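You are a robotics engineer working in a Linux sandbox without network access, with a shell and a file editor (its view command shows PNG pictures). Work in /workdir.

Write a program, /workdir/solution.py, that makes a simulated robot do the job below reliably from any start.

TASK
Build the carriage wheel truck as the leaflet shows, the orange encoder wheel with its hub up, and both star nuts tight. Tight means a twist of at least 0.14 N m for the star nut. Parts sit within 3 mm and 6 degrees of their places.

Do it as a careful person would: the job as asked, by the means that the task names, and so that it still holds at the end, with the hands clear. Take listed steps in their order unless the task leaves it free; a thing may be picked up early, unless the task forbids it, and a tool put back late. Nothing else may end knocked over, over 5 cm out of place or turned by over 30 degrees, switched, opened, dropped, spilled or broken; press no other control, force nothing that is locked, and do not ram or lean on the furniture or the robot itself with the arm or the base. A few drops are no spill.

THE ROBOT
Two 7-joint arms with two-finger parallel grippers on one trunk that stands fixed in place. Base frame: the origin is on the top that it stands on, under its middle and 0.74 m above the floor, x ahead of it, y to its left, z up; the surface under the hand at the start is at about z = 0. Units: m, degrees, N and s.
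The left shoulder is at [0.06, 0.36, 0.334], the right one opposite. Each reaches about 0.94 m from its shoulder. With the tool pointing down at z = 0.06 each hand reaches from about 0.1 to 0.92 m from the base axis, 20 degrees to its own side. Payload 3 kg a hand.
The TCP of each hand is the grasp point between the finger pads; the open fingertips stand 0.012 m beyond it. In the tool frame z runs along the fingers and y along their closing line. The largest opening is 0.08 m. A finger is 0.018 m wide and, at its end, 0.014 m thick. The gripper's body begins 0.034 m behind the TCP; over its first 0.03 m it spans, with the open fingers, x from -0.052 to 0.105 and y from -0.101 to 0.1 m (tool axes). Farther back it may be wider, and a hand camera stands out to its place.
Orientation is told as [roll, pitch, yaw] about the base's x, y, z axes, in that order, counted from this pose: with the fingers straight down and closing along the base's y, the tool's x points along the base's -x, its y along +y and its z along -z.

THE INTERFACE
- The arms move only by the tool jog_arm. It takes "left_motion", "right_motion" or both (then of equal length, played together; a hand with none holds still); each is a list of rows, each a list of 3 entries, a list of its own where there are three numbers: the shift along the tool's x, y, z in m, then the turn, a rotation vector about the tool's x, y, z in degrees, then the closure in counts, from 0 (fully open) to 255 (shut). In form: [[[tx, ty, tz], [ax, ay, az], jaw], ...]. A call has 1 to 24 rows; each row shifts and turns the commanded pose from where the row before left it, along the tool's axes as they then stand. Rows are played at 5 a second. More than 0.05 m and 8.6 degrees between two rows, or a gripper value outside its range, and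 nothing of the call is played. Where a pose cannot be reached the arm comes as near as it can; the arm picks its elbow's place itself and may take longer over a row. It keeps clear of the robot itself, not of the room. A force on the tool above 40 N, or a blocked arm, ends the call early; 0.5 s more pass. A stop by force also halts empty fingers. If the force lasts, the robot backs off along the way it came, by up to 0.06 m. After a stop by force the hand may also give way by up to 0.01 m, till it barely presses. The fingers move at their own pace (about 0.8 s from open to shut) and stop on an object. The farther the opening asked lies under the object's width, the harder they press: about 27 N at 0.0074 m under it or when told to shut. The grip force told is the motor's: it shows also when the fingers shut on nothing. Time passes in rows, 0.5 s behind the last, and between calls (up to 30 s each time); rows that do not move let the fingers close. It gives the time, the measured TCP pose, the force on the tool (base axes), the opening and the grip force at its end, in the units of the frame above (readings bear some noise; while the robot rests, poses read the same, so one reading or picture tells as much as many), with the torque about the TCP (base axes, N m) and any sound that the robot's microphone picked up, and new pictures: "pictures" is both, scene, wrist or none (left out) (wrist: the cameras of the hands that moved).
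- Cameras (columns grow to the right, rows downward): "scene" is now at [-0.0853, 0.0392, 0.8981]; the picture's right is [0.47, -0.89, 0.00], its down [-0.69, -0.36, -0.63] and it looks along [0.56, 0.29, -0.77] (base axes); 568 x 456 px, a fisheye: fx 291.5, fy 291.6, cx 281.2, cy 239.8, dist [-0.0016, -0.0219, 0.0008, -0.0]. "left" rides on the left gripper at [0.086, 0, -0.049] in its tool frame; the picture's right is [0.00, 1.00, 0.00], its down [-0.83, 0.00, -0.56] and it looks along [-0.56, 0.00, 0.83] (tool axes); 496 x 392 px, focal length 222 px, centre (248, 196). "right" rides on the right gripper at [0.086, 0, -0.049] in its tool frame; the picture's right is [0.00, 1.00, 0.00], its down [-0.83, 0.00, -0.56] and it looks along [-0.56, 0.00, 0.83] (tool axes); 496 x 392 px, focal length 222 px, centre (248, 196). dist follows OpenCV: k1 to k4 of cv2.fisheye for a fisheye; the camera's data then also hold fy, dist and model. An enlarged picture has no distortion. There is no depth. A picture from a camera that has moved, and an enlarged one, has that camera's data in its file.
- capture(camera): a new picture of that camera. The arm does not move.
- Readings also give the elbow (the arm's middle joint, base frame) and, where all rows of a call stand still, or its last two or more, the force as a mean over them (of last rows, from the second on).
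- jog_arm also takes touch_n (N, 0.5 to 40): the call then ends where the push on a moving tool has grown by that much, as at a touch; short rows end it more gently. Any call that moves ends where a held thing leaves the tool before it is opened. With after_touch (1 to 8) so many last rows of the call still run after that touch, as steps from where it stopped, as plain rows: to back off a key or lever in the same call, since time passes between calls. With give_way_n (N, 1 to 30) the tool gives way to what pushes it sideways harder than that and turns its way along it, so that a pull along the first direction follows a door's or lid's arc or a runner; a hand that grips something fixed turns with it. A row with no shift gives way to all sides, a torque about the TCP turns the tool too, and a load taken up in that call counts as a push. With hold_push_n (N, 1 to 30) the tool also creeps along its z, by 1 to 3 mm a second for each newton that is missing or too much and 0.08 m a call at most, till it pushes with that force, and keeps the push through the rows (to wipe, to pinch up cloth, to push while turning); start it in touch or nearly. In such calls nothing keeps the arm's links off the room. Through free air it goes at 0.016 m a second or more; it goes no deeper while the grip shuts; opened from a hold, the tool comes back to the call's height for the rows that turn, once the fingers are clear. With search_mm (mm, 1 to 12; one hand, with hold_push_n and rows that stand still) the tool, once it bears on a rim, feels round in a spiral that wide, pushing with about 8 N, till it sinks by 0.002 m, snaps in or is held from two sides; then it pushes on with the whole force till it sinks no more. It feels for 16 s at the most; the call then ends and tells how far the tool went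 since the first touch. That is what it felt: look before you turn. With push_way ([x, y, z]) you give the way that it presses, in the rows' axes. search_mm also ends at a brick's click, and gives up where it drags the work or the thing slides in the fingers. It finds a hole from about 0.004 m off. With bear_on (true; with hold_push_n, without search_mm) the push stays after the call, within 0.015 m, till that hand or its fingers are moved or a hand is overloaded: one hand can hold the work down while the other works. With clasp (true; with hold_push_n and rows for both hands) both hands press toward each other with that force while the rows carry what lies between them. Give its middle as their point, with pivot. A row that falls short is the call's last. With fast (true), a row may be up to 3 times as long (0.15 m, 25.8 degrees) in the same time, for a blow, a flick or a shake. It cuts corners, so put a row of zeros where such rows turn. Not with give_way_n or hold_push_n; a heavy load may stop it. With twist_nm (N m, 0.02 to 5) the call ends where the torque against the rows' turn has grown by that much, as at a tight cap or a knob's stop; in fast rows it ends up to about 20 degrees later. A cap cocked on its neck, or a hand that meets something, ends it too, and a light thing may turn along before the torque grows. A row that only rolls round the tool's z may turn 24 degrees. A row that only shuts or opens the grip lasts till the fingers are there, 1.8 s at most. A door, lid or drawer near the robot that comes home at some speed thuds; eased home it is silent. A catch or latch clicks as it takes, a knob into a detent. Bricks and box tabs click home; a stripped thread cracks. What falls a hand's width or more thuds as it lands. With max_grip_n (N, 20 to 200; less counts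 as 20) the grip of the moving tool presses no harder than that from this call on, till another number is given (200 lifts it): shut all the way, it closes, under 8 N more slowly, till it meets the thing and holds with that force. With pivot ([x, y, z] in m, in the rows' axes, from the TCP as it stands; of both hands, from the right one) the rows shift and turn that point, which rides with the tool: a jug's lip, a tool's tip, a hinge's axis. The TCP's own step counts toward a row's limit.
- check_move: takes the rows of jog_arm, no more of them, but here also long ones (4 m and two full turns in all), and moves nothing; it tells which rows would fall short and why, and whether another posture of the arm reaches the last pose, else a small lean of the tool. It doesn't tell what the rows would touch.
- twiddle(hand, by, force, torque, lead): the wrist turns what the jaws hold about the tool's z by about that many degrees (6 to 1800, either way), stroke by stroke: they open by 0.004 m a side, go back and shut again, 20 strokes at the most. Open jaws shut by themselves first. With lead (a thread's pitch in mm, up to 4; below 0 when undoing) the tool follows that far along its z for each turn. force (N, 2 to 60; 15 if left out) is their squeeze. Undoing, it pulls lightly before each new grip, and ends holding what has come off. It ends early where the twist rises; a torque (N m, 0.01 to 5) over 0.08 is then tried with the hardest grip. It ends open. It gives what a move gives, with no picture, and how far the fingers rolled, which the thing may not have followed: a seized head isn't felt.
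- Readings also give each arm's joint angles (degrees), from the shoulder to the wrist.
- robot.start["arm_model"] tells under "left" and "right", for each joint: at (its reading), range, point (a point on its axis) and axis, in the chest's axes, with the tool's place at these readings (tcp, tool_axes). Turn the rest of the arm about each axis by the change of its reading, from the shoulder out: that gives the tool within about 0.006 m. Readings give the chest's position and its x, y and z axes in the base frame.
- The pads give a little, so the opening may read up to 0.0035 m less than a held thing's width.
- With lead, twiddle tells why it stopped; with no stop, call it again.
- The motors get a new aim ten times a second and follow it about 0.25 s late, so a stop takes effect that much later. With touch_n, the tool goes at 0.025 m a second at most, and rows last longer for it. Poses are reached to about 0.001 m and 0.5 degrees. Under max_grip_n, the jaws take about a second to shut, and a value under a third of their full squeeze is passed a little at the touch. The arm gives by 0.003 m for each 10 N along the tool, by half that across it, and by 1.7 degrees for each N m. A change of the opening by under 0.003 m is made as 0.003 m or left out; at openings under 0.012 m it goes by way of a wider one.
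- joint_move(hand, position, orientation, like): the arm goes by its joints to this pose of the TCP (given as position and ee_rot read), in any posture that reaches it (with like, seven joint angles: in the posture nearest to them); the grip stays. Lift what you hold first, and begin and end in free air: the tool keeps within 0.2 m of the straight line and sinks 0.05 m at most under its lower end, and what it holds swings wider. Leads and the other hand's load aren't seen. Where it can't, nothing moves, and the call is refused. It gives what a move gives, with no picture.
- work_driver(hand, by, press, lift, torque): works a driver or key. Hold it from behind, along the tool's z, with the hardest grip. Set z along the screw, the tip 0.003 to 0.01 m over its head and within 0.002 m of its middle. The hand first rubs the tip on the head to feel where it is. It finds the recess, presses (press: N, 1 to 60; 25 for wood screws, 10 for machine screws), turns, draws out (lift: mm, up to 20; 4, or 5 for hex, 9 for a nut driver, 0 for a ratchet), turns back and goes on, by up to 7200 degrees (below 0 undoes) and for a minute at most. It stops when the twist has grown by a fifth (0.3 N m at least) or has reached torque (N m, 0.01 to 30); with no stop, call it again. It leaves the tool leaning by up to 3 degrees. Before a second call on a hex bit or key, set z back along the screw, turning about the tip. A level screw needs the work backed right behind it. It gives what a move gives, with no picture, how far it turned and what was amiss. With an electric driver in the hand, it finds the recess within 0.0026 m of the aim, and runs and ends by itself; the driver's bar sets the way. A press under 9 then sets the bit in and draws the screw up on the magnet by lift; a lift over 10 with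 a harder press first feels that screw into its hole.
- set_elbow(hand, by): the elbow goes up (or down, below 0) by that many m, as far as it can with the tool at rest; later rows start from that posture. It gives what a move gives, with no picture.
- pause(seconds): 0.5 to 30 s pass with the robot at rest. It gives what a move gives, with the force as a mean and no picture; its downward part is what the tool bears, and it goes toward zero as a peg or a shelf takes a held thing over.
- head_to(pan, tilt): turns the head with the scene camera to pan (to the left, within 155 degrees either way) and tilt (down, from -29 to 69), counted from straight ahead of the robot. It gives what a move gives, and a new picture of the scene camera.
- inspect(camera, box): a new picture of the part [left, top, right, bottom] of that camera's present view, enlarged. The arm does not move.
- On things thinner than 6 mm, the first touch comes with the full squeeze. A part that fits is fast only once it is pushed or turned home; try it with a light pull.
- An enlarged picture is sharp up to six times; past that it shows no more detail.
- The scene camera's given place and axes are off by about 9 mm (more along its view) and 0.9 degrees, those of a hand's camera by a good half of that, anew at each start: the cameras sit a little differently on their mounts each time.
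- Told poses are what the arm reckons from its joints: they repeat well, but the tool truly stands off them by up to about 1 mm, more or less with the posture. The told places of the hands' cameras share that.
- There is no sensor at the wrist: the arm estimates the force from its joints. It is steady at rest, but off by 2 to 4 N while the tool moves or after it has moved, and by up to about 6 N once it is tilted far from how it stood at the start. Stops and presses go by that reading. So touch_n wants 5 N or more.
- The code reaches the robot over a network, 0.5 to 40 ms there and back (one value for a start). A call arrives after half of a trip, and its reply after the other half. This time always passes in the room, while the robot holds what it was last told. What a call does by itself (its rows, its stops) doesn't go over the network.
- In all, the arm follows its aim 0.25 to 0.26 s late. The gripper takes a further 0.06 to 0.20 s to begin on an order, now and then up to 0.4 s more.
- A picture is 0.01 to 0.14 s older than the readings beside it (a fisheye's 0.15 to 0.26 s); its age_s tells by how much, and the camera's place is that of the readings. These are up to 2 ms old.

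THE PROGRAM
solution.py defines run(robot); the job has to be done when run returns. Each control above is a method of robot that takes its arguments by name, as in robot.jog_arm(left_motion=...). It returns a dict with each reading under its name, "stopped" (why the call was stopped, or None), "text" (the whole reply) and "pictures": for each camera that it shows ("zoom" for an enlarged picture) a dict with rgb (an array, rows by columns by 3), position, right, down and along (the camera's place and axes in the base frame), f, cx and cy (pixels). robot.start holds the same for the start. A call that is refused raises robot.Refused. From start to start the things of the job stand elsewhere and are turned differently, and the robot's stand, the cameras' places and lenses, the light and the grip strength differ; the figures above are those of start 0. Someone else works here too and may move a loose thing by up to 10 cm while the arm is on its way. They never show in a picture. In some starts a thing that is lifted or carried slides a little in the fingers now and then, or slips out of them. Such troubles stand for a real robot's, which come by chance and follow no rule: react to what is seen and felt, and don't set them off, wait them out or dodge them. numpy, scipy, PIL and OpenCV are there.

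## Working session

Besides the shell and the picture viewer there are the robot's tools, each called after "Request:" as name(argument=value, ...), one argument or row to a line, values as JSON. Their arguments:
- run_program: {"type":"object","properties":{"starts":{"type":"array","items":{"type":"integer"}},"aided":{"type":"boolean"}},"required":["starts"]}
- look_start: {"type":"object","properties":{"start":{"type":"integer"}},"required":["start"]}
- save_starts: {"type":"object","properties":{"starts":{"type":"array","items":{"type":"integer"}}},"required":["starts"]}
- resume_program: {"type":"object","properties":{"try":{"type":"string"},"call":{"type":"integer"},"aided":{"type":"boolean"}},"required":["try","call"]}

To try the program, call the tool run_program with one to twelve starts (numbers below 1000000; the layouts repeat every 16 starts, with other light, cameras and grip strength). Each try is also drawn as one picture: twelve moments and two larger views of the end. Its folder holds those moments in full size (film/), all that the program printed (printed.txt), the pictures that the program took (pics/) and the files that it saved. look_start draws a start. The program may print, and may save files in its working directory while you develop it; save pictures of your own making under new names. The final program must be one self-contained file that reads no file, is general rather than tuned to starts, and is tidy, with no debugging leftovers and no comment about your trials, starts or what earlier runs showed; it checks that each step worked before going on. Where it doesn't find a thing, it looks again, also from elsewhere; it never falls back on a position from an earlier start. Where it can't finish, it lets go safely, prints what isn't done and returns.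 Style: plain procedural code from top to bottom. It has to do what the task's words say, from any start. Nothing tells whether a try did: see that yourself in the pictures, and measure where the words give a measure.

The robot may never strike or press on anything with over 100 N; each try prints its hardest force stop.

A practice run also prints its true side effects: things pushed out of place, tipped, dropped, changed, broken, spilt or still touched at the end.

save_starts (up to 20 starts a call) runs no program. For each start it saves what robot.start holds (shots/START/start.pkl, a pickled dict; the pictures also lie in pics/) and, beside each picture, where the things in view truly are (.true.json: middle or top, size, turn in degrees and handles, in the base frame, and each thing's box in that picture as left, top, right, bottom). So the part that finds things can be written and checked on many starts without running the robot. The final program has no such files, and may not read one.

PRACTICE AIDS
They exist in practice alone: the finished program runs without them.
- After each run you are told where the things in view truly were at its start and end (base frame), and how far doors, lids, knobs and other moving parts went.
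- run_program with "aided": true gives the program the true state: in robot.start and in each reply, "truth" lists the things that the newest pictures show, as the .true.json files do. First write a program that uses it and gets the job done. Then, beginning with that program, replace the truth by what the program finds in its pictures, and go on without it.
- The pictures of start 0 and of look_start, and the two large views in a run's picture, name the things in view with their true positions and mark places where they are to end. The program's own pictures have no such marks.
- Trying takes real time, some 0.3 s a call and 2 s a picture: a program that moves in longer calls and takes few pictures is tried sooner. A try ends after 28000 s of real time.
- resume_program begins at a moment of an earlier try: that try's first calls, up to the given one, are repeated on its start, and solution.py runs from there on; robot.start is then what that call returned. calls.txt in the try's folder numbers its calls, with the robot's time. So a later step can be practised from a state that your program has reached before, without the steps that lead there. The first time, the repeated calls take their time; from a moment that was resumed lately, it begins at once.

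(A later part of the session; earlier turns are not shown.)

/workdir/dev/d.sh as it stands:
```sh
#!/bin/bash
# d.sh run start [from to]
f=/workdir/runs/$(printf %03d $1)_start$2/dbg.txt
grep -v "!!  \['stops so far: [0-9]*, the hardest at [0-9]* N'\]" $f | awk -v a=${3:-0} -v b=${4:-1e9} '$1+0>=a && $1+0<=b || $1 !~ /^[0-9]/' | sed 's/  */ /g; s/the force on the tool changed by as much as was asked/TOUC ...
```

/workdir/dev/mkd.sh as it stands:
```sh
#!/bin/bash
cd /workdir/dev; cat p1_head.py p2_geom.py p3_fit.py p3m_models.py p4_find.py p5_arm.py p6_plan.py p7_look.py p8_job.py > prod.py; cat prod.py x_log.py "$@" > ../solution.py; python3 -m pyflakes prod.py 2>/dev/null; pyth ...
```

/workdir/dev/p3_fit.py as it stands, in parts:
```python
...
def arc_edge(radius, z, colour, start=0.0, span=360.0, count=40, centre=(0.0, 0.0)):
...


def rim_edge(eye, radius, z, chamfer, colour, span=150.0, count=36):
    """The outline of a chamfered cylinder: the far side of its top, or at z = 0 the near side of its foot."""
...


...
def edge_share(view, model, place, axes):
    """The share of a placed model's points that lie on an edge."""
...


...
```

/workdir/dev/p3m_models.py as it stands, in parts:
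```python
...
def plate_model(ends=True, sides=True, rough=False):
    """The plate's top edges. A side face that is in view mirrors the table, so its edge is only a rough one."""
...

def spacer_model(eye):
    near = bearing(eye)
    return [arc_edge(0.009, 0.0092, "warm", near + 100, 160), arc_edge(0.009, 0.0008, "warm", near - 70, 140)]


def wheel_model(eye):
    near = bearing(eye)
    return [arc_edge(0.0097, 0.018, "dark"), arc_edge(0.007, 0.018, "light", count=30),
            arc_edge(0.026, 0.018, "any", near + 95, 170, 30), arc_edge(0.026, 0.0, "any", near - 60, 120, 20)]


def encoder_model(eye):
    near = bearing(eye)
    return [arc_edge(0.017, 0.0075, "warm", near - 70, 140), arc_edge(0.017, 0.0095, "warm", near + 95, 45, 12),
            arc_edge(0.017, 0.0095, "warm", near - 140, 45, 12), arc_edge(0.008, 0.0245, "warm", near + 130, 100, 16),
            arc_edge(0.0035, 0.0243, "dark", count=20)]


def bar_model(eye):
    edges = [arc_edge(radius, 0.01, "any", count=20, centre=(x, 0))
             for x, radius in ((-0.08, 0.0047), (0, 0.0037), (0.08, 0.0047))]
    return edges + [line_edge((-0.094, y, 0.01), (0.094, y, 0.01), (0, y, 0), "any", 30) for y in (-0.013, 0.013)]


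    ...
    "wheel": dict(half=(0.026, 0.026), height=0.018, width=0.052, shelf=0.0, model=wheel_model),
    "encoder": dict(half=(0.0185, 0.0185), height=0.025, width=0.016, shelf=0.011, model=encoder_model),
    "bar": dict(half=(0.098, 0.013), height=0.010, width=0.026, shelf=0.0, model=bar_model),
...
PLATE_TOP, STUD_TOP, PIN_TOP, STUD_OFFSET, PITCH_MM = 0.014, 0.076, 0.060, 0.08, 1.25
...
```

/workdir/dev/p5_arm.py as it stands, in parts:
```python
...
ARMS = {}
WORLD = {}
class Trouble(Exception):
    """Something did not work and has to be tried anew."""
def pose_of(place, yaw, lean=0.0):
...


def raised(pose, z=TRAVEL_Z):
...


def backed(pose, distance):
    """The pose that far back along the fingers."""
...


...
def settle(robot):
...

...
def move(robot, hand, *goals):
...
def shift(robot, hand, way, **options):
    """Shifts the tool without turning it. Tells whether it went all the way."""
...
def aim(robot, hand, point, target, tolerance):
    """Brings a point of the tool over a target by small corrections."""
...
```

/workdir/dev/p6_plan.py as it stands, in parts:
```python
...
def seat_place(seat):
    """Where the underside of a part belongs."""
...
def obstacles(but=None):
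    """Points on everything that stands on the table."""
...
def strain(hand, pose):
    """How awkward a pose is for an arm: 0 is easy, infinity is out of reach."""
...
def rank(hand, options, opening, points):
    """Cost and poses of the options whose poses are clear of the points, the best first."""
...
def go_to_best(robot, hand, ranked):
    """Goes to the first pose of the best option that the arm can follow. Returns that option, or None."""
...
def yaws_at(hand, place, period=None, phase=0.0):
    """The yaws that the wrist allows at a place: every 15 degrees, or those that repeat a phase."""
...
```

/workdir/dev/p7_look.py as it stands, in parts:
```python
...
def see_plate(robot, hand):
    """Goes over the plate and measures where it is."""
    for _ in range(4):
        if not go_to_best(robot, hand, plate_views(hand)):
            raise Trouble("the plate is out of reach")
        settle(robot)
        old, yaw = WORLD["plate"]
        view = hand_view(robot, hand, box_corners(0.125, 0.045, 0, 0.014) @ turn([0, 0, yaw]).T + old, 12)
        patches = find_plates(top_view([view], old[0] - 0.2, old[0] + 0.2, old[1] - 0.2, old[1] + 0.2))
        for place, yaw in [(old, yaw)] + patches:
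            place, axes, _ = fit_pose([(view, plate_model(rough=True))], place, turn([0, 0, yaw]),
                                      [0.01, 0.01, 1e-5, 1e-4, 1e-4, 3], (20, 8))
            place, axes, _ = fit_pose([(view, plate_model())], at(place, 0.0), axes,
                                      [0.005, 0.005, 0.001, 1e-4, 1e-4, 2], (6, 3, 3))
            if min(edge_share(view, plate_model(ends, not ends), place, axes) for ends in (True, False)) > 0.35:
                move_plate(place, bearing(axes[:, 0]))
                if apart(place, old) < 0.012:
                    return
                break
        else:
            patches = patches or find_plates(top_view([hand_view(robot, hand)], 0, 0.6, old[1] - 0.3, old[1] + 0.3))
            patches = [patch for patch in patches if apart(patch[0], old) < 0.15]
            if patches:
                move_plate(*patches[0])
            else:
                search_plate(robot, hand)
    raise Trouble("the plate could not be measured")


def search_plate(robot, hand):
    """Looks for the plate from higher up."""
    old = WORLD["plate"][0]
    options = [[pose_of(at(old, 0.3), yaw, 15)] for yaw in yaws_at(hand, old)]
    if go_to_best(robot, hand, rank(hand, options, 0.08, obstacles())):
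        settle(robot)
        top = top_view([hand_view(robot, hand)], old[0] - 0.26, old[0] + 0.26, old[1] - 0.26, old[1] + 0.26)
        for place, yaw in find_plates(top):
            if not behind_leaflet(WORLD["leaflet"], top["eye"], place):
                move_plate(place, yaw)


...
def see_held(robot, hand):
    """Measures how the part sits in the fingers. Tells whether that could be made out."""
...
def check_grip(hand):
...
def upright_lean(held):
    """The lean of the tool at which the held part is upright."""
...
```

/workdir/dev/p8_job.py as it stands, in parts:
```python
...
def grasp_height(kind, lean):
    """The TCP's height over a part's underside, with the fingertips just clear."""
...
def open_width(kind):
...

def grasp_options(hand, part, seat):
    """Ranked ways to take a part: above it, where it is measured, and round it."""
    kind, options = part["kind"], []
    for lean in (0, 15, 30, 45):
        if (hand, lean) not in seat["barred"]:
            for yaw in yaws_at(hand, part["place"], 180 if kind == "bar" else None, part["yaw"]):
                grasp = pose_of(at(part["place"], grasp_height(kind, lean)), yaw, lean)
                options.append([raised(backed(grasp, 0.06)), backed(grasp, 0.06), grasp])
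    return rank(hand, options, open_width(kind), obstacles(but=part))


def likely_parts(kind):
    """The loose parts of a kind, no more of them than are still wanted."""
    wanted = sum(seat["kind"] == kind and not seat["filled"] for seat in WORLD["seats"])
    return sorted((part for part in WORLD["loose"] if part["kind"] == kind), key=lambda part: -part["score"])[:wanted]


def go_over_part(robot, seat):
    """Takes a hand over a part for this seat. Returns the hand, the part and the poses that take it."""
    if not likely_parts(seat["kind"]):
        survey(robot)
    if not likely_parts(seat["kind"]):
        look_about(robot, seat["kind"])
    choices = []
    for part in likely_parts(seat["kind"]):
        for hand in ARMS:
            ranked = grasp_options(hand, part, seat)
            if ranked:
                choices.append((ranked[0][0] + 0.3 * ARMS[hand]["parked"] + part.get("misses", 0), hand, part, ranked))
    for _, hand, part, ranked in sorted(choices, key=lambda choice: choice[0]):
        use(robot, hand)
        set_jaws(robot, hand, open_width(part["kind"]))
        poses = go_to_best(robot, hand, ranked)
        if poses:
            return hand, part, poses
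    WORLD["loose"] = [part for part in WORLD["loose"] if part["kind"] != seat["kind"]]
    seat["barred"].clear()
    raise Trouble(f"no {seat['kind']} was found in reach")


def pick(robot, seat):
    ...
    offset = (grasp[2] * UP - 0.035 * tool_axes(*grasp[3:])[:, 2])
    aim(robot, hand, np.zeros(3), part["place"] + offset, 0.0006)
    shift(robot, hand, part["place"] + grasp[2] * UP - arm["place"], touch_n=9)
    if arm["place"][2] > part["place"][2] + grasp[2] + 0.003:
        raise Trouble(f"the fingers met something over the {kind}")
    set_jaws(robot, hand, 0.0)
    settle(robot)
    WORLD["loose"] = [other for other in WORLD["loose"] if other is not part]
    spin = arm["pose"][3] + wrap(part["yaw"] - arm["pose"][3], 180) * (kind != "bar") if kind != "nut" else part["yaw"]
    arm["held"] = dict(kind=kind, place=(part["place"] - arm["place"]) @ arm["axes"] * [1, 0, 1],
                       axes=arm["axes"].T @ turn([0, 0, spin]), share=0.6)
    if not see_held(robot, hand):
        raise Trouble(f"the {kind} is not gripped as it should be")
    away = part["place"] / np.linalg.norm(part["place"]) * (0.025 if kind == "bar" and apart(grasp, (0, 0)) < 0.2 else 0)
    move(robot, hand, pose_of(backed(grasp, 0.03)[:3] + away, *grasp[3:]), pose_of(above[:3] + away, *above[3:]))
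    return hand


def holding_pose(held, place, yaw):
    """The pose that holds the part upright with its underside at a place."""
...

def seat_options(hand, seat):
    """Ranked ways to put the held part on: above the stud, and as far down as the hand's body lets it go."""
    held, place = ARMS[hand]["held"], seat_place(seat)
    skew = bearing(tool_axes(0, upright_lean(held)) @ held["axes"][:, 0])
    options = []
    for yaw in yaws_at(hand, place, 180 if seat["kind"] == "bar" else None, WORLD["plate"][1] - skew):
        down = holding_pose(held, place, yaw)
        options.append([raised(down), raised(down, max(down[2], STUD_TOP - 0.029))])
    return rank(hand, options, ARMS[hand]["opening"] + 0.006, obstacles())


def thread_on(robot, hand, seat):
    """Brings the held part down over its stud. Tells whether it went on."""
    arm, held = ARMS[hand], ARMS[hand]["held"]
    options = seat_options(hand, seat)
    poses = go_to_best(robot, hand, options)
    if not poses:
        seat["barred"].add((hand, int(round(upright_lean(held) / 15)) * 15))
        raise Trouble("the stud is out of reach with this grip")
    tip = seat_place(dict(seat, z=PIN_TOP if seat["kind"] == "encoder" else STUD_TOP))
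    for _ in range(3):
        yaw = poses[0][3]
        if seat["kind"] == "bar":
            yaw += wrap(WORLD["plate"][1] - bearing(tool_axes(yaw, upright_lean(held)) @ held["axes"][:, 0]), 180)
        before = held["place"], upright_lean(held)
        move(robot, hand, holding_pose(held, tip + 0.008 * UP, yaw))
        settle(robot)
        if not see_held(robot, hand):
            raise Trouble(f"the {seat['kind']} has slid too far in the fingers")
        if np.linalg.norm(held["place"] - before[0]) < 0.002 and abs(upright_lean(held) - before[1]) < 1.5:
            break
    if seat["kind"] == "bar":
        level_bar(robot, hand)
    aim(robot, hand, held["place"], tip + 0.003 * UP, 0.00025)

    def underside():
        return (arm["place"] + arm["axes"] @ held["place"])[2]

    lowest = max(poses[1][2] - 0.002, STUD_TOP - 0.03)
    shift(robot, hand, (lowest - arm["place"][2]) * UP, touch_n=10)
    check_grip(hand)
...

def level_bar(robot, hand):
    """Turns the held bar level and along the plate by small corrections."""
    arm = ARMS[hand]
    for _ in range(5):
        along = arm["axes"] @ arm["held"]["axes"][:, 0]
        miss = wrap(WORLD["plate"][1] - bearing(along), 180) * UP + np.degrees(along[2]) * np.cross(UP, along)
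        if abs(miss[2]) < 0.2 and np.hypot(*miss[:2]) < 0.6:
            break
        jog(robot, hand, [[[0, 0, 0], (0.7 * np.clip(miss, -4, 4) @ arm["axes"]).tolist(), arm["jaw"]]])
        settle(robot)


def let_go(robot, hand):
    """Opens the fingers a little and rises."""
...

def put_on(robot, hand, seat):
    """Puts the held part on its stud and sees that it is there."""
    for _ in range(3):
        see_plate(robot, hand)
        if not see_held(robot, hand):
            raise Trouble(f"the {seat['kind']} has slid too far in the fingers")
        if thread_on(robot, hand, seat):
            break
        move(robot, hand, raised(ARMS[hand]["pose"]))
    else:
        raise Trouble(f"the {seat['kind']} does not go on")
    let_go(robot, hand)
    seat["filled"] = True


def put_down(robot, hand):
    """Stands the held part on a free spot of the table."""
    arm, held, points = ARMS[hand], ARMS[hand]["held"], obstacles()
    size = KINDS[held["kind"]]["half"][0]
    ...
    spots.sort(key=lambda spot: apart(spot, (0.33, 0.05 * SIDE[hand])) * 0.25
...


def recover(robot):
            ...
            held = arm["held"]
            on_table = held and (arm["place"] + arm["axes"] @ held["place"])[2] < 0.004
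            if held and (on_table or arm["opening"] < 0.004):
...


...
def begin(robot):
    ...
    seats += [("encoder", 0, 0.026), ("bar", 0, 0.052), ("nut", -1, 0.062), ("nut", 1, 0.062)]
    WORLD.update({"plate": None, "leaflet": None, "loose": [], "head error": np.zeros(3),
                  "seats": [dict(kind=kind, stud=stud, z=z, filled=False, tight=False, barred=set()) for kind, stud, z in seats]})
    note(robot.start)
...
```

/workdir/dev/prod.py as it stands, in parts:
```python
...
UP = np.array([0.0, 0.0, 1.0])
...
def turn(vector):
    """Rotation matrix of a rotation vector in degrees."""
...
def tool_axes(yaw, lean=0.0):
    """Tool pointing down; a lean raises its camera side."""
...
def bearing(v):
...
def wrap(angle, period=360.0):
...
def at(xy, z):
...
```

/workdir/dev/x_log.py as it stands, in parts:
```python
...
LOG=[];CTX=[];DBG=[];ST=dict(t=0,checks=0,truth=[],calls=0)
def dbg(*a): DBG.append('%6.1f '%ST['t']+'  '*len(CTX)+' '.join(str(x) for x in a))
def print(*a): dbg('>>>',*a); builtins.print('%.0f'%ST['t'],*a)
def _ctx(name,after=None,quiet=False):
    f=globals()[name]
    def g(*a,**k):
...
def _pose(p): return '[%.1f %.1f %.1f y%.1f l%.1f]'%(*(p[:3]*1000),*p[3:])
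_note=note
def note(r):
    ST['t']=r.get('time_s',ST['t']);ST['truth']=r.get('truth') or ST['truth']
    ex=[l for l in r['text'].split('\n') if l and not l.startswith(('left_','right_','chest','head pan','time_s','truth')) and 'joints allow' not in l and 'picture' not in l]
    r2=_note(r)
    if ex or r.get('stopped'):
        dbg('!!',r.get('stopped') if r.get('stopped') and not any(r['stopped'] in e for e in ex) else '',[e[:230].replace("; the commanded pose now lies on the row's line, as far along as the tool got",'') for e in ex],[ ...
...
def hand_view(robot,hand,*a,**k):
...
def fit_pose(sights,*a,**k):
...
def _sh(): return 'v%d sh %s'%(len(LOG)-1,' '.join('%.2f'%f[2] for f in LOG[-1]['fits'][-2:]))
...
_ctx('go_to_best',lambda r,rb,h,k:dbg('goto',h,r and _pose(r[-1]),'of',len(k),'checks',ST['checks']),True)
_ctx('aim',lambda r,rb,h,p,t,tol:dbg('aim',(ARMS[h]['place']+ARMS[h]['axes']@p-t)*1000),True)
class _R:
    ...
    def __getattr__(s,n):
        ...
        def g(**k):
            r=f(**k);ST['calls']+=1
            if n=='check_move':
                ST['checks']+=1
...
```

```bash
cd /workdir/dev; python3 - <<'E'
def sub(f,a,b):
    s=open(f).read(); assert s.count(a)==1,(f,a,s.count(a)); open(f,'w').write(s.replace(a,b))
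def between(f,a,b,new):
    s=open(f).read(); i=s.index(a); j=s.index(b,i) if b else len(s); open(f,'w').write(s[:i]+new+s[j:])
between('p3m_models.py','def spacer_model','def bar_model','''def spacer_model(eye):
    return [rim_edge(eye, 0.009, z, 0.00058, "warm") for z in (0.01, 0.0)]


def wheel_model(eye):
    return [arc_edge(0.0097, 0.018, "dark"), arc_edge(0.007, 0.018, "light", count=30),
            rim_edge(eye, 0.026, 0.018, 0.0009, "any", 170), rim_edge(eye, 0.026, 0.0, 0.0009, "any", 130, 26)]


def encoder_model(eye):
    """The orange disc, the black tyre round it, and the hub with its hole."""
    near = bearing(eye)
    return [arc_edge(0.01855, 0.0104, "warm", near - 130, 260), arc_edge(0.0196, 0.0058, "dark", near - 80, 160, 30),
            arc_edge(0.0078, 0.0248, "any", count=24), arc_edge(0.00345, 0.0244, "dark", count=24)]


''')
sub('p3m_models.py','"encoder": dict(half=(0.0185, 0.0185)','"encoder": dict(half=(0.0196, 0.0196)')
sub('p7_look.py','if min(edge_share(view, plate_model(ends, not ends), place, axes) for ends in (True, False)) > 0.35:',
 'ends, sides = (edge_share(view, plate_model(ends, not ends), place, axes) for ends in (True, False))\n            if ends > 0.15 and sides > 0.5:')
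between('p8_job.py','def grasp_options','def likely_parts','''def seat_cost(hand, seat, lean):
    """How awkward it would be for a hand with this lean to put a part on."""
    place = seat_place(seat)
    yaws = yaws_at(hand, place, 180 if seat["kind"] == "bar" else None, WORLD["plate"][1])
    strains = [strain(hand, pose_of(at(place, max(place[2] + 0.017, 0.047)), yaw, lean)) for yaw in yaws]
    return min(strains + [8]) + 8 * WORLD["failed"].count((seat["stud"], hand, lean))


def grasp_options(hand, part, seat):
    """Ranked ways to take a part: above it, where it is measured, and round it."""
    kind, points, ranked = part["kind"], obstacles(but=part), []
    for lean in (0, 15, 30, 45):
        yaws = yaws_at(hand, part["place"], 180 if kind == "bar" else None, part["yaw"])
        grasps = [pose_of(at(part["place"], grasp_height(kind, lean)), yaw, lean) for yaw in yaws]
        options = [[raised(backed(grasp, 0.06)), backed(grasp, 0.06), grasp] for grasp in grasps]
        later = seat_cost(hand, seat, lean)
        ranked += [(cost + later, poses) for cost, poses in rank(hand, options, open_width(kind), points)]
    return sorted(ranked, key=lambda option: option[0])


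''')
sub('p8_job.py',' + part.get("misses", 0)','')
sub('p8_job.py','    seat["barred"].clear()\n','')
sub('p8_job.py','''    spin = arm["pose"][3] + wrap(part["yaw"] - arm["pose"][3], 180) * (kind != "bar") if kind != "nut" else part["yaw"]
''','''    spin = part["yaw"] if kind == "nut" else arm["pose"][3]
''')
between('p8_job.py','def seat_options','def level_bar','''def seat_options(hand, seat):
    """Ranked ways to put the held part on: above the stud, and as far down as the hand's body lets it go."""
    held, place = ARMS[hand]["held"], seat_place(seat)
    skew = bearing(tool_axes(0, upright_lean(held)) @ held["axes"][:, 0])
    options = []
    for yaw in yaws_at(hand, place, 180 if seat["kind"] == "bar" else None, WORLD["plate"][1] - skew):
        down = holding_pose(held, place + 0.003 * UP, yaw)
        options.append([raised(down), raised(down, max(down[2], STUD_TOP - 0.029))])
    return rank(hand, options, ARMS[hand]["opening"] + 0.006, obstacles())


def underside(hand):
    arm = ARMS[hand]
    return arm["place"] + arm["axes"] @ arm["held"]["place"]


def hover(robot, hand, place, yaw):
    """Holds the part upright and still at a place, however it has come to sit in the fingers."""
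    held = ARMS[hand]["held"]
    for attempt in range(4):
        before = held["place"], upright_lean(held)
        settle(robot)
        if not see_held(robot, hand):
            break
        if attempt and np.linalg.norm(held["place"] - before[0]) < 0.002 and abs(upright_lean(held) - before[1]) < 2:
            return
        if held["kind"] == "bar":
            yaw += wrap(WORLD["plate"][1] - bearing(tool_axes(yaw, upright_lean(held)) @ held["axes"][:, 0]), 180)
        move(robot, hand, holding_pose(held, place, yaw))
    raise Trouble(f"the {held['kind']} has slid too far in the fingers")


def lower(robot, hand, z):
    """Lowers the tool to a height, with light pushes for as long as they get it farther."""
    arm, before = ARMS[hand], np.inf
    while z + 0.001 < arm["place"][2] < before - 0.0007:
        before = arm["place"][2]
        shift(robot, hand, (z - before) * UP, touch_n=10)


def thread_on(robot, hand, seat):
    """Brings the held part down over its stud. Where it meets the tip, it tries beside that spot."""
    arm, held = ARMS[hand], ARMS[hand]["held"]
    poses = go_to_best(robot, hand, seat_options(hand, seat))
    if not poses:
        WORLD["failed"].append((seat["stud"], hand, 15 * round(upright_lean(held) / 15)))
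        raise Trouble("the stud is out of reach with this grip")
    tip = seat_place(dict(seat, z=PIN_TOP if seat["kind"] == "encoder" else STUD_TOP))
    for offset in ((0, 0), (1, 0), (-1, 0), (0.5, 1), (-0.5, -1), (-0.5, 1), (0.5, -1), (2, 0), (-2, 0)):
        hover(robot, hand, tip + 0.008 * UP, poses[0][3])
        if not plate_stays(robot, hand):
            return False
        if seat["kind"] == "bar":
            level_bar(robot, hand)
        aim(robot, hand, held["place"], tip + turn([0, 0, poses[0][3]]) @ (0.0015 * at(offset, 2)), 0.0003)
        lean = upright_lean(held)
        lower(robot, hand, arm["place"][2] - 0.010)
        settle(robot)
        seen = see_held(robot, hand)
        if seen and underside(hand)[2] < tip[2] - 0.004 and abs(upright_lean(held) - lean) < 3:
            if seat["kind"] != "nut":
                lower(robot, hand, poses[1][2])
            return True
        shift(robot, hand, 0.014 * UP)
    return False


''')
between('p8_job.py','def put_on','def put_down','''def put_on(robot, hand, seat):
    """Puts the held part on its stud."""
    for _ in range(3):
        see_plate(robot, hand)
        check_grip(hand)
        if thread_on(robot, hand, seat):
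            let_go(robot, hand)
            seat["filled"] = True
            return
        move(robot, hand, raised(ARMS[hand]["pose"]))
    raise Trouble(f"the {seat['kind']} does not go on")


''')
sub('p8_job.py','on_table = held and (arm["place"] + arm["axes"] @ held["place"])[2] < 0.004','on_table = held and underside(hand)[2] < 0.004')
sub('p8_job.py','"loose": [], "head error"','"loose": [], "failed": [], "head error"')
sub('p8_job.py',', barred=set())',')')
sub('p7_look.py','def search_plate(','''def plate_stays(robot, hand):
    """Whether the plate is still where it was measured."""
    place, yaw = WORLD["plate"]
    found, _, share = fit_pose([(hand_view(robot, hand), plate_model(rough=True))], place, turn([0, 0, yaw]),
                               [0.002, 0.002, 0.001, 1e-4, 1e-4, 0.5], (5, 3))
    return True


def search_plate(''')
between('x_log.py','    ex=[l for l','    r2=_note(r)',"""    ex=[l for l in r['text'].split('\\n') if l and not l.startswith(('left_','right_','chest','head pan','time_s','truth','stops so far')) and 'joints allow' not in l and 'picture' not in l]
""")
sub('x_log.py',"def print(*a): dbg('>>>',*a); builtins.print('%.0f'%ST['t'],*a)","def print(*a):\n    dbg('>>>',*a)\n    if not a[0].endswith('is on'): builtins.print('%.0f'%ST['t'],*a)")
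sub('x_log.py',"_ctx('aim',","_ctx('plate_stays',lambda r,rb,h:dbg('stays',r,(LOG[-1]['fits'][-1][0]-WORLD['plate'][0])@tool_axes(ARMS[h]['pose'][3])*1000,_sh()),True)\n_ctx('lower',lambda r,rb,h,z:dbg('lowered',_pose(ARMS[h]['pose']),'to %.1f'%(z*1e3)),True)\n_ctx('aim',")
sub('x_log.py',"r=f(**k);ST['calls']+=1","r=f(**k);ST['calls']+=1\n            if n=='twiddle': dbg('twiddle',_pose(ARMS[k['hand']]['pose']),'->',r[k['hand']+'_position'],r[k['hand']+'_moment'])")
sub('x_log.py',"DBG.append('%6.1f '%ST['t']+","DBG.append('%6.1f #%d '%(ST['t'],ST['calls'])+")
E
./mkd.sh; sed -n 1,12p ../runs/017_start13/calls.txt; tail -2 ../runs/017_start13/calls.txt
```

```text
1303 prod.py
1 1.1 s jog_arm
2 1.9 s jog_arm
3 4.4 s jog_arm
4 5.3 s jog_arm
5 6.0 s jog_arm
6 9.7 s jog_arm
7 10.7 s head_to
8 10.7 s inspect
9 10.8 s inspect
10 10.8 s inspect
11 10.8 s inspect
12 10.8 s inspect
1012 1062.1 s capture
1013 1062.4 s inspect
```

Request:
run_program(
  starts=[13,6,2,5,7,10],
  aided=true,
)

```text
start 13: the program ran to its end; ended at 801 s after 900 calls; force stops 0; side effects: wt bar is still touched; picture: runs/018_start13/film.png
truly, at the start (base frame, m): truck plate middle [0.27, -0.023, 0.038], turned -88.0 degrees; brass spacer middle [0.441, 0.19, 0.005], turned -42.0 degrees; grooved wheel middle [0.387, 0.122, 0.009], turned -180.0 degrees; brass spacer middle [0.428, -0.195, 0.005], turned -180.0 degrees; grooved wheel middle [0.154, 0.019, 0.009], turned -131.0 degrees; encoder wheel middle [0.398, -0.259, 0.013], turned -172.0 degrees; keeper bar middle [0.412, -0.064, 0.005], turned -77.0 degrees; star nut middle [0.307, 0.352, 0.008], turned 7.0 degrees; star nut middle [0.357, -0.42, 0.008], turned 146.0 degrees; leaflet middle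 [0.64, -0.038, 0.133], turned -90.0 degrees
truly, at the end (base frame, m): truck plate middle [0.27, -0.023, 0.038], turned -88.0 degrees; brass spacer middle [0.267, 0.057, 0.047], turned -89.0 degrees; grooved wheel middle [0.272, -0.103, 0.033], turned 177.0 degrees; brass spacer middle [0.273, -0.104, 0.047], turned -166.0 degrees; brass spacer middle [0.267, 0.056, 0.019], turned 176.0 degrees; grooved wheel middle [0.267, 0.056, 0.033], turned -89.0 degrees; encoder wheel middle [0.27, -0.023, 0.039], turned -129.0 degrees; keeper bar middle [0.269, -0.025, 0.292], turned -92.0 degrees; star nut middle [0.307, 0.352, 0.008], turned 7.0 degrees; star nut middle [0.357, -0.42, 0.008], turned 146.0 degrees; leaflet middle [0.64, -0.038, 0.133], turned -90.0 degrees
182 wheel: the wheel is no longer there
417 bar: the plate could not be measured
472 bar: the plate could not be measured
523 bar: the plate could not be measured
584 bar: the plate could not be measured
637 bar: the plate could not be measured
698 bar: the plate could not be measured
750 bar: the plate could not be measured
801 bar: the plate could not be measured
801 not done
real 907 cpu 48 pics 216 checks 130 calls 900

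start 6: the program ran to its end; ended at 413 s after 451 calls; force stops 0; side effects: none; picture: runs/018_start6/film.png
truly, at the start (base frame, m): truck plate middle [0.3, -0.072, 0.038], turned -90.0 degrees; brass spacer middle [0.449, -0.157, 0.005], turned -98.0 degrees; grooved wheel middle [0.288, 0.133, 0.009], turned -64.0 degrees; brass spacer middle [0.491, -0.171, 0.005], turned -114.0 degrees; grooved wheel middle [0.188, -0.126, 0.009], turned -113.0 degrees; encoder wheel middle [0.29, -0.32, 0.013], turned -85.0 degrees; keeper bar middle [0.463, 0.165, 0.005], turned 101.0 degrees; star nut middle [0.204, 0.198, 0.008], turned 128.0 degrees; star nut middle [0.324, -0.399, 0.008], turned 58.0 degrees; leaflet middle [0.649, -0.022, 0.133], turned -85.0 degrees
truly, at the end (base frame, m): truck plate middle [0.3, -0.072, 0.038], turned -90.0 degrees; grooved wheel middle [0.299, -0.152, 0.033], turned -35.0 degrees; brass spacer middle [0.3, -0.153, 0.047], turned 109.0 degrees; grooved wheel middle [0.3, 0.008, 0.033], turned -169.0 degrees; encoder wheel middle [0.299, -0.072, 0.039], turned -16.0 degrees; keeper bar middle [0.463, 0.165, 0.005], turned 101.0 degrees; star nut middle [0.204, 0.198, 0.008], turned 128.0 degrees; star nut middle [0.324, -0.399, 0.008], turned 58.0 degrees; eyelet bar middle [0.42, 0.85, 0.014], turned -96.0 degrees
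124 wheel: the wheel is no longer there
375 bar: no bar was found in reach
382 bar: no bar was found in reach
388 bar: no bar was found in reach
392 bar: no bar was found in reach
397 bar: no bar was found in reach
402 bar: no bar was found in reach
408 bar: no bar was found in reach
412 bar: no bar was found in reach
412 not done
real 412 cpu 61 pics 89 checks 35 calls 451

start 2: the program ran to its end; ended at 943 s after 674 calls; force stops 0; side effects: none; picture: runs/018_start2/film.png
truly, at the start (base frame, m): truck plate middle [0.281, 0.006, 0.038], turned -91.0 degrees; grooved wheel middle [0.188, 0.142, 0.009], turned 169.0 degrees; grooved wheel middle [0.115, 0.038, 0.009], turned 149.0 degrees; encoder wheel middle [0.491, -0.345, 0.013], turned -157.0 degrees; keeper bar middle [0.373, -0.078, 0.005], turned 97.0 degrees; star nut middle [0.148, 0.209, 0.008], turned -163.0 degrees; star nut middle [0.264, -0.334, 0.008], turned -170.0 degrees; leaflet middle [0.626, 0.059, 0.133], turned -87.0 degrees
truly, at the end (base frame, m): truck plate middle [0.281, 0.006, 0.038], turned -91.0 degrees; grooved wheel middle [0.278, -0.074, 0.033], turned 131.0 degrees; grooved wheel middle [0.283, 0.086, 0.033], turned -126.0 degrees; encoder wheel middle [0.281, 0.005, 0.039], turned -103.0 degrees; keeper bar middle [0.28, 0.005, 0.057], turned 88.0 degrees; star nut middle [0.283, 0.086, 0.071], turned -57.0 degrees; star nut middle [0.278, -0.074, 0.071], turned -164.0 degrees
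413 bar: the stud is out of reach with this grip
943 done
real 1013 cpu 34 pics 126 checks 94 calls 674

start 5: the program ran to its end; ended at 458 s after 488 calls; force stops 0; side effects: none; picture: runs/018_start5/film.png
truly, at the start (base frame, m): truck plate middle [0.239, -0.049, 0.038], turned 91.0 degrees; grooved wheel middle [0.497, 0.137, 0.009], turned -36.0 degrees; grooved wheel middle [0.281, -0.25, 0.009], turned 2.0 degrees; encoder wheel middle [0.409, -0.309, 0.013], turned -125.0 degrees; keeper bar middle [0.404, -0.019, 0.005], turned -89.0 degrees; star nut middle [0.3, 0.252, 0.008], turned -88.0 degrees; star nut middle [0.44, -0.191, 0.008], turned -120.0 degrees; leaflet middle [0.615, -0.153, 0.133], turned -79.0 degrees
truly, at the end (base frame, m): truck plate middle [0.239, -0.049, 0.038], turned 91.0 degrees; grooved wheel middle [0.24, -0.13, 0.033], turned -63.0 degrees; brass spacer middle [0.239, 0.031, 0.019], turned -108.0 degrees; grooved wheel middle [0.239, 0.031, 0.033], turned 26.0 degrees; encoder wheel middle [0.24, -0.049, 0.039], turned -68.0 degrees; keeper bar middle [0.404, -0.019, 0.005], turned -89.0 degrees; star nut middle [0.3, 0.252, 0.008], turned -88.0 degrees; star nut middle [0.44, -0.191, 0.008], turned -120.0 degrees; eyelet bar middle [0.42, 0.85, 0.014], turned -96.0 degrees
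38 spacer: the spacer is no longer there
422 bar: no bar was found in reach
429 bar: no bar was found in reach
434 bar: no bar was found in reach
438 bar: no bar was found in reach
445 bar: no bar was found in reach
449 bar: no bar was found in reach
453 bar: no bar was found in reach
458 bar: no bar was found in reach
458 not done
real 458 cpu 63 pics 89 checks 35 calls 488

start 7: the program ran to its end; ended at 406 s after 423 calls; force stops 0; side effects: none; picture: runs/018_start7/film.png
truly, at the start (base frame, m): truck plate middle [0.267, 0.057, 0.038], turned -88.0 degrees; grooved wheel middle [0.405, 0.44, 0.009], turned 46.0 degrees; grooved wheel middle [0.169, -0.041, 0.009], turned -80.0 degrees; encoder wheel middle [0.305, -0.339, 0.013], turned 39.0 degrees; keeper bar middle [0.374, 0.037, 0.005], turned 73.0 degrees; star nut middle [0.406, 0.19, 0.008], turned -80.0 degrees; star nut middle [0.445, -0.21, 0.008], turned 177.0 degrees; leaflet middle [0.568, 0.163, 0.133], turned -95.0 degrees
truly, at the end (base frame, m): truck plate middle [0.267, 0.057, 0.038], turned -88.0 degrees; grooved wheel middle [0.27, -0.023, 0.033], turned -28.0 degrees; brass spacer middle [0.263, 0.137, 0.047], turned -114.0 degrees; grooved wheel middle [0.264, 0.136, 0.033], turned -23.0 degrees; encoder wheel middle [0.267, 0.056, 0.039], turned 59.0 degrees; keeper bar middle [0.374, 0.037, 0.005], turned 73.0 degrees; star nut middle [0.406, 0.19, 0.008], turned -80.0 degrees; star nut middle [0.445, -0.21, 0.008], turned 177.0 degrees
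368 bar: no bar was found in reach
374 bar: no bar was found in reach
381 bar: no bar was found in reach
386 bar: no bar was found in reach
391 bar: no bar was found in reach
396 bar: no bar was found in reach
401 bar: no bar was found in reach
406 bar: no bar was found in reach
406 not done
real 397 cpu 54 pics 85 checks 33 calls 423

start 10: the program ran to its end; ended at 657 s after 827 calls; force stops 0; side effects: wt bar is still touched; picture: runs/018_start10/film.png
truly, at the start (base frame, m): truck plate middle [0.341, 0.097, 0.038], turned -7.0 degrees; grooved wheel middle [0.416, 0.275, 0.009], turned -35.0 degrees; grooved wheel middle [0.224, -0.278, 0.009], turned -158.0 degrees; encoder wheel middle [0.106, 0.077, 0.013], turned -75.0 degrees; keeper bar middle [0.423, -0.078, 0.005], turned 75.0 degrees; star nut middle [0.346, 0.347, 0.008], turned -166.0 degrees; star nut middle [0.532, -0.121, 0.008], turned -126.0 degrees; leaflet middle [0.66, 0.209, 0.133], turned -92.0 degrees
truly, at the end (base frame, m): truck plate middle [0.341, 0.097, 0.038], turned -6.0 degrees; brass spacer middle [0.42, 0.089, 0.047], turned -153.0 degrees; brass spacer middle [0.262, 0.107, 0.047], turned 3.0 degrees; grooved wheel middle [0.42, 0.088, 0.033], turned -58.0 degrees; brass spacer middle [0.261, 0.107, 0.019], turned 78.0 degrees; grooved wheel middle [0.262, 0.107, 0.033], turned -133.0 degrees; encoder wheel middle [0.342, 0.097, 0.039], turned -175.0 degrees; keeper bar middle [0.34, 0.095, 0.29], turned 88.0 degrees; star nut middle [0.346, 0.347, 0.008], turned -166.0 degrees; star nut middle [0.532, -0.121, 0.008], turned -126.0 degrees; leaflet middle [0.66, 0.209, 0.133], turned -92.0 degrees
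334 bar: the plate could not be measured
385 bar: the plate could not be measured
433 bar: the plate could not be measured
478 bar: the plate could not be measured
522 bar: the plate could not be measured
565 bar: the plate could not be measured
612 bar: the plate could not be measured
657 bar: the plate could not be measured
657 not done
real 724 cpu 43 pics 213 checks 110 calls 827
```

```bash
cd /workdir; dev/d.sh 18 2 370 1000 | cut -c1-170; echo; dev/d.sh 18 6 360 385; dev/d.sh 18 5 410 425;  dev/d.sh 18 7 355 370
```

```text
 373.6 #382 aim [-0.13 -0.38 0.12]
 374.7 #383 lowered [280.7 7.7 78.6 y89.2 l1.2] to 78.3
 375.8 #385 held True [ 1.48 0.06 24.35] lean 0.8 skew 0.00 w 0.015 v81 sh 0.52
 377.2 #386 !! ['row 4 (right hand): TOUCH'] [('[281.2 7.4 71.8 y89.3 l1.1]', 0.015, [0.7, -2.1, -0.5])]
 378.2 #387 !! ['row 3 (right hand): TOUCH'] [('[281.2 7.4 71.6 y89.3 l1.1]', 0.015, [0.1, -2.3, 0.0])]
 378.2 #387 lowered [281.2 7.4 71.6 y89.3 l1.1] to 54.4
 378.2 #387 let_go right
 383.8 #391 goto right [335.8 -0.0 135.0 y-1.4 l0.0] of 60 checks 32
 384.9 #393 plate right [280.34 5.7 0.57] 88.54 v82 sh 0.78 0.78
 384.9 #394 seat encoder 0.93 v83 sh 0.81
 384.9 #394 >>> encoder is on
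 384.9 #394 pick ('bar', 0)
 398.0 #401 goto left [371.3 -78.4 16.8 y-84.0 l45.0] of 2 checks 34
 399.0 #403 stock 84 bar(371,-79)3.5
 399.0 #404 part True bar [373.41 -78.13 0.3 ] 97.0 v85 sh 1.00
 402.2 #408 part True bar [373.53 -78.19 0.28] 97.0 v86 sh 1.00
 402.2 #408 aim [-0.13 -0.34 -0.28]
 406.8 #412 held True [-11.24 -0.06 11.06] lean 45.2 skew -0.01 w 0.026 v87 sh 1.00
 408.8 #414 put_on left ('bar', 0)
 411.9 #416 goto left [352.9 10.5 135.0 y-1.5 l15.0] of 60 checks 35
 412.9 #418 plate left [281.01 5.4 0.55] 88.87 v88 sh 0.58 0.58
 412.9 #418 thread_on left ('bar', 0)
 412.9 #418 goto left None of 0 checks 35
 412.9 #418 >>> bar: the stud is out of reach with this grip
 412.9 #418 recover
 412.9 #418 put_down left
 415.3 #420 goto left [330.0 300.1 15.8 y-42.5 l45.2] of 14 checks 36
 418.4 #422 !! ['row 7 (left hand): TOUCH'] [('[329.9 301.0 16.3 y-42.6 l45.1]', 0.026, [1.2, 0.8, 0.5])]
 418.4 #422 let_go left
 420.5 #424 pick ('bar', 0)
 424.3 #427 goto left [330.0 300.0 14.0 y-42.6 l0.0] of 4 checks 37
 425.3 #429 stock 89 bar(329,300)3.4
 425.3 #430 part True bar [330.08 301.08 0.12] 137.6 v90 sh 1.00
 429.4 #434 part True bar [329.89 301.38 0.13] 137.5 v91 sh 1.00
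 429.4 #434 aim [ 0.11 -0.48 -0.83]
 433.8 #438 held True [ 0.57 -0.01 13.96] lean 0.3 skew -0.10 w 0.026 v92 sh 1.00
 436.6 #440 put_on left ('bar', 0)
 439.0 #442 goto left [340.6 10.9 135.0 y-1.1 l0.0] of 60 checks 38
 440.0 #444 plate left [280.98 5.68 0.47] 88.87 v93 sh 0.51 0.51
 440.0 #444 thread_on left ('bar', 0)
 443.2 #446 goto left [281.0 5.0 69.4 y-91.0 l0.3] of 1 checks 39
 444.2 #448 held True [ 0.6 -0.08 13.97] lean 0.3 skew -0.12 w 0.026 v94 sh 0.90
 446.0 #451 held True [ 0.57 -0.07 13.96] lean 0.3 skew -0.13 w 0.026 v95 sh 0.90
 446.0 #452 stays True [-0. 0.49 0.03] v96 sh 0.37
 460.4 #468 aim [ 0.64 -0.11 0.37]
 461.5 #469 lowered [280.8 4.5 83.9 y-91.0 l0.4] to 83.8
 462.6 #471 held True [ 0.6 -0.05 13.95] lean 0.3 skew -0.09 w 0.026 v97 sh 0.91
 464.0 #472 lowered [281.0 5.0 69.1 y-91.0 l0.4] to 69.4
 464.0 #472 let_go left
 469.1 #476 goto left [340.6 11.2 135.0 y-1.1 l0.0] of 60 checks 40
 470.1 #478 plate left [280.94 5.77 0.56] 88.83 v98 sh 0.73 0.73
 470.1 #479 seat bar 1.80 v99 sh 0.78
 470.1 #479 >>> bar is on
 470.1 #479 pick ('nut', -1)
 478.5 #484 !! ['left hand out of reach, approached as far as the arm can: row 12 (row 12: the arm would meet the other arm; short by 0.006 m and 0.0 degrees)'] [('[263.2
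 478.5 #484 goto left [262.3 -324.4 17.0 y-103.5 l0.0] of 59 checks 42
 479.5 #486 stock 100 nut(268,-329)1.8
 479.5 #487 part True nut [ 263.76 -334.59 0.26] 24.3 v101 sh 0.76
 483.0 #491 part True nut [ 263.39 -334.15 0.33] 25.6 v102 sh 0.57
 483.0 #491 aim [ 0.41 0.25 -0.53]
 487.7 #495 held True [ 0.6 -0.04 16.98] lean -0.0 skew 129.69 w 0.031 v103 sh 0.49
 489.8 #497 put_on left ('nut', -1)
 493.3 #499 goto left [340.5 11.2 135.0 y-1.2 l0.0] of 60 checks 43
 494.3 #501 plate left [281.27 5.48 0.61] 88.84 v104 sh 0.72 0.72
 494.3 #501 thread_on left ('nut', -1)
 497.7 #503 goto left [279.7 -75.1 82.6 y-93.2 l-0.0] of 21 checks 44
 498.8 #505 held True [ 1.08 -0.11 16.48] lean 0.9 skew 127.65 w 0.031 v105 sh 0.56
 500.6 #508 held True [ 1.38 -0.12 16.17] lean 1.4 skew 126.81 w 0.031 v106 sh 0.67
 500.6 #509 stays True [-0.08 0. 0.25] v107 sh 0.58
 504.3 #513 aim [-0.09 0.11 0.94]
 505.6 #514 !! ['row 3 (left hand): TOUCH'] [('[279.8 -76.2 91.6 y-93.5 l0.8]', 0.031, [0.1, 0.5, -0.1])]
 506.6 #515 lowered [279.4 -75.8 87.5 y-93.5 l0.9] to 86.7
 507.6 #517 held True [ 1.83 -0.09 16.71] lean 1.8 skew 123.36 w 0.0305 v108 sh 0.53
 507.6 #517 let_go left
 509.5 #519 tighten ('nut', -1)
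 513.6 #522 goto left [340.9 11.0 135.0 y-1.2 l0.0] of 60 checks 45
 514.6 #524 plate left [280.92 5.28 0.54] 88.85 v109 sh 0.69 0.69
 514.6 #525 seat nut 8.43 v110 sh 0.67
 519.1 #527 goto left [279.3 -74.7 79.5 y-93.2 l0.0] of 21 checks 46
 522.7 #531 aim [-0.31 0.2 0.64]
 524.2 #533 twiddle [279.0 -74.9 88.9 y-93.4 l-0.4] -> [0.2792, -0.0744, 0.0857] [0.1, -0.11, -0.07]
 567.2 #533 !! ['fingers rolled: 720.0', 'strokes: 5'] [('[279.2 -74.4 85.7 y-274.1 l-0.5]', 0.0475, [0.5, -1.0, 0.1])]
 567.2 #534 twiddle [279.2 -74.4 85.7 y-274.1 l-0.5] -> [0.2791, -0.0744, 0.0826] [0.01, -0.1, -0.09]
 620.5 #534 !! ['fingers rolled: 720.0', 'strokes: 5'] [('[279.1 -74.4 82.6 y-274.2 l-0.5]', 0.0475, [0.9, 1.0, -0.8])]
 620.5 #535 twiddle [279.1 -74.4 82.6 y-274.2 l-0.5] -> [0.2787, -0.0745, 0.0798] [-0.03, -0.09, -0.2]
 679.9 #535 !! ['fingers rolled: 677.0', 'strokes: 6', 'stopped: the twist at the wrist rose to the torque asked for'] [('[278.7 -74.5 79.8 y-208.5 l-0.9]', 0.0475, [0.6,
 688.8 #540 goto left [340.5 10.8 135.0 y-1.1 l0.0] of 60 checks 47
 689.9 #542 plate left [280.36 5.61 0.52] 88.57 v111 sh 0.65 0.65
 689.9 #543 seat nut 0.98 v112 sh 0.59
 689.9 #543 >>> nut is on
 689.9 #543 pick ('nut', 1)
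 706.0 #589 goto right [151.3 203.6 18.9 y-9.2 l15.0] of 81 checks 88
 707.0 #591 stock 113 nut(150,212)2.3
 707.0 #592 part True nut [147.36 208.86 0.32] 30.9 v114 sh 0.68
 710.4 #596 part True nut [147.2 208.83 0.67] 30.6 v115 sh 0.77
 712.3 #598 aim [-0.25 0.22 -0.1 ]
 716.8 #602 held True [-3.84 -0.11 17.48] lean 15.2 skew 38.98 w 0.0312 v116 sh 0.70
 718.6 #604 put_on right ('nut', 1)
 720.7 #606 goto right [335.9 0.0 135.0 y-1.4 l0.0] of 60 checks 89
 721.7 #608 plate right [280.11 5.44 0.65] 88.26 v117 sh 0.74 0.74
 721.7 #608 thread_on right ('nut', 1)
 725.2 #610 goto right [282.4 86.3 83.5 y93.5 l15.2] of 21 checks 90
 726.2 #612 held True [-3.42 -0.08 17.2 ] lean 15.3 skew 39.04 w 0.0312 v118 sh 0.79
 728.1 #615 held True [-3.27 -0.04 17.09] lean 15.4 skew 38.75 w 0.0312 v119 sh 0.83
 728.1 #616 stays True [ 0.27 -0.21 0.04] v120 sh 0.62
 738.9 #628 aim [0.11 0.08 0.5 ]
 740.3 #629 !! ['row 3 (right hand): TOUCH'] [('[282.6 86.0 88.7 y93.7 l15.2]', 0.0312, [0.2, -1.1, 0.6])]
 741.1 #630 lowered [282.6 86.0 88.7 y93.6 l15.2] to 87.5
 742.1 #632 held True [-2.8 -0.13 17.21] lean 15.7 skew 37.91 w 0.0312 v121 sh 0.76
 742.1 #632 let_go right
 744.4 #634 tighten ('nut', 1)
 749.0 #637 goto right [335.6 -0.5 135.0 y-1.7 l0.0] of 60 checks 91
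 750.0 #639 plate right [279.95 5.71 0.44] 88.33 v122 sh 0.74 0.74
 750.0 #640 seat nut 8.14 v123 sh 0.64
 754.0 #642 goto right [282.3 85.7 79.4 y93.5 l0.0] of 21 checks 92
 770.0 #660 aim [-0.49 0.12 -0.28]
 771.5 #662 twiddle [282.2 85.9 87.8 y93.5 l0.0] -> [0.2825, 0.0853, 0.0854] [0.04, 0.18, 0.08]
 825.4 #662 !! ['fingers rolled: 720.0', 'strokes: 6'] [('[282.5 85.3 85.4 y92.9 l0.2]', 0.0483, [0.8, -0.8, -0.5])]
 825.4 #663 twiddle [282.5 85.3 85.4 y92.9 l0.2] -> [0.2823, 0.0854, 0.0822] [-0.35, 0.27, -0.05]
 878.9 #663 !! ['fingers rolled: 720.0', 'strokes: 6'] [('[282.3 85.4 82.2 y92.9 l0.0]', 0.0483, [0.6, 0.0, -0.8])]
 878.9 #664 twiddle [282.3 85.4 82.2 y92.9 l0.0] -> [0.2823, 0.0858, 0.0795] [-0.19, 0.4, 0.06]
 931.9 #664 !! ['fingers rolled: 662.0', 'strokes: 6', 'stopped: the twist at the wrist rose to the torque asked for'] [('[282.3 85.8 79.5 y-17.3 l-0.9]', 0.048, [0.3, -0
 935.1 #668 goto right [335.5 -0.1 135.0 y-1.7 l0.0] of 60 checks 93
 936.1 #670 plate right [279.76 5.62 0.58] 88.35 v124 sh 0.74 0.74
 936.1 #671 seat nut 0.90 v125 sh 0.67
 936.1 #671 >>> nut is on
 943.0 #674 >>> done

 365.3 #388 aim [ 0.05 -0.66 0.72]
 366.4 #389 lowered [299.2 -73.6 79.5 y95.4 l15.5] to 79.9
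 367.4 #391 held True [-7.32 -0.02 25.22] lean 15.6 skew -0.07 w 0.0145 v86 sh 0.76
 369.4 #392 lowered [299.3 -73.1 55.1 y95.4 l15.5] to 55.1
 369.4 #392 let_go right
 374.3 #396 goto right [344.4 -75.3 135.0 y-0.3 l0.0] of 57 checks 34
 375.3 #398 plate right [299.51 -72.1 -0. ] 89.69 v87 sh 0.67 0.66
 375.3 #399 seat encoder -0.03 v88 sh 0.81
 375.3 #399 >>> encoder is on
 375.3 #399 pick ('bar', 0)
 375.3 #399 >>> bar: no bar was found in reach
 375.3 #399 recover
 375.3 #399 pick ('bar', 0)
 375.3 #399 survey
 382.3 #409 stock 88 nut(324,-398)2.7 nut(200,197)2.4 bar(463,169)2.6
 382.3 #409 >>> bar: no bar was found in reach
 382.3 #409 recover
 382.3 #409 pick ('bar', 0)
 382.3 #409 survey
 410.2 #428 held True [ 1.87 0.07 24.02] lean -0.5 skew 0.01 w 0.0145 v86 sh 0.41 0.61
 415.2 #429 lowered [239.5 -49.6 54.3 y90.0 l-1.0] to 53.8
 415.2 #429 let_go right
 420.8 #433 goto right [289.3 -51.0 135.0 y0.6 l0.0] of 56 checks 34
 421.8 #435 plate right [239.09 -49.3 0.29] 90.52 v87 sh 0.68 0.68
 421.8 #436 seat encoder -0.32 v88 sh 0.79
 421.8 #436 >>> encoder is on
 421.8 #436 pick ('bar', 0)
 421.8 #436 >>> bar: no bar was found in reach
 421.8 #436 recover
 421.8 #436 pick ('bar', 0)
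 421.8 #436 survey
 357.2 #360 aim [-0.03 0.42 -0.33]
 358.3 #361 lowered [266.2 57.8 78.7 y-85.8 l-0.9] to 78.3
 359.4 #363 held True [ 0.26 0.02 25.36] lean -1.6 skew -0.00 w 0.0149 v82 sh 0.55
 361.4 #364 lowered [266.3 57.7 55.1 y-85.8 l-0.9] to 54.6
 361.4 #364 let_go left
 366.7 #368 goto left [311.1 57.7 135.0 y2.2 l0.0] of 58 checks 32
 367.7 #370 plate left [266.96 56.71 0.58] 92.23 v83 sh 0.74 0.75
 367.7 #371 seat encoder -0.24 v84 sh 0.84
 367.7 #371 >>> encoder is on
 367.7 #371 pick ('bar', 0)
 367.7 #371 >>> bar: no bar was found in reach
 367.7 #371 recover
 367.7 #371 pick ('bar', 0)
 367.7 #371 survey
```

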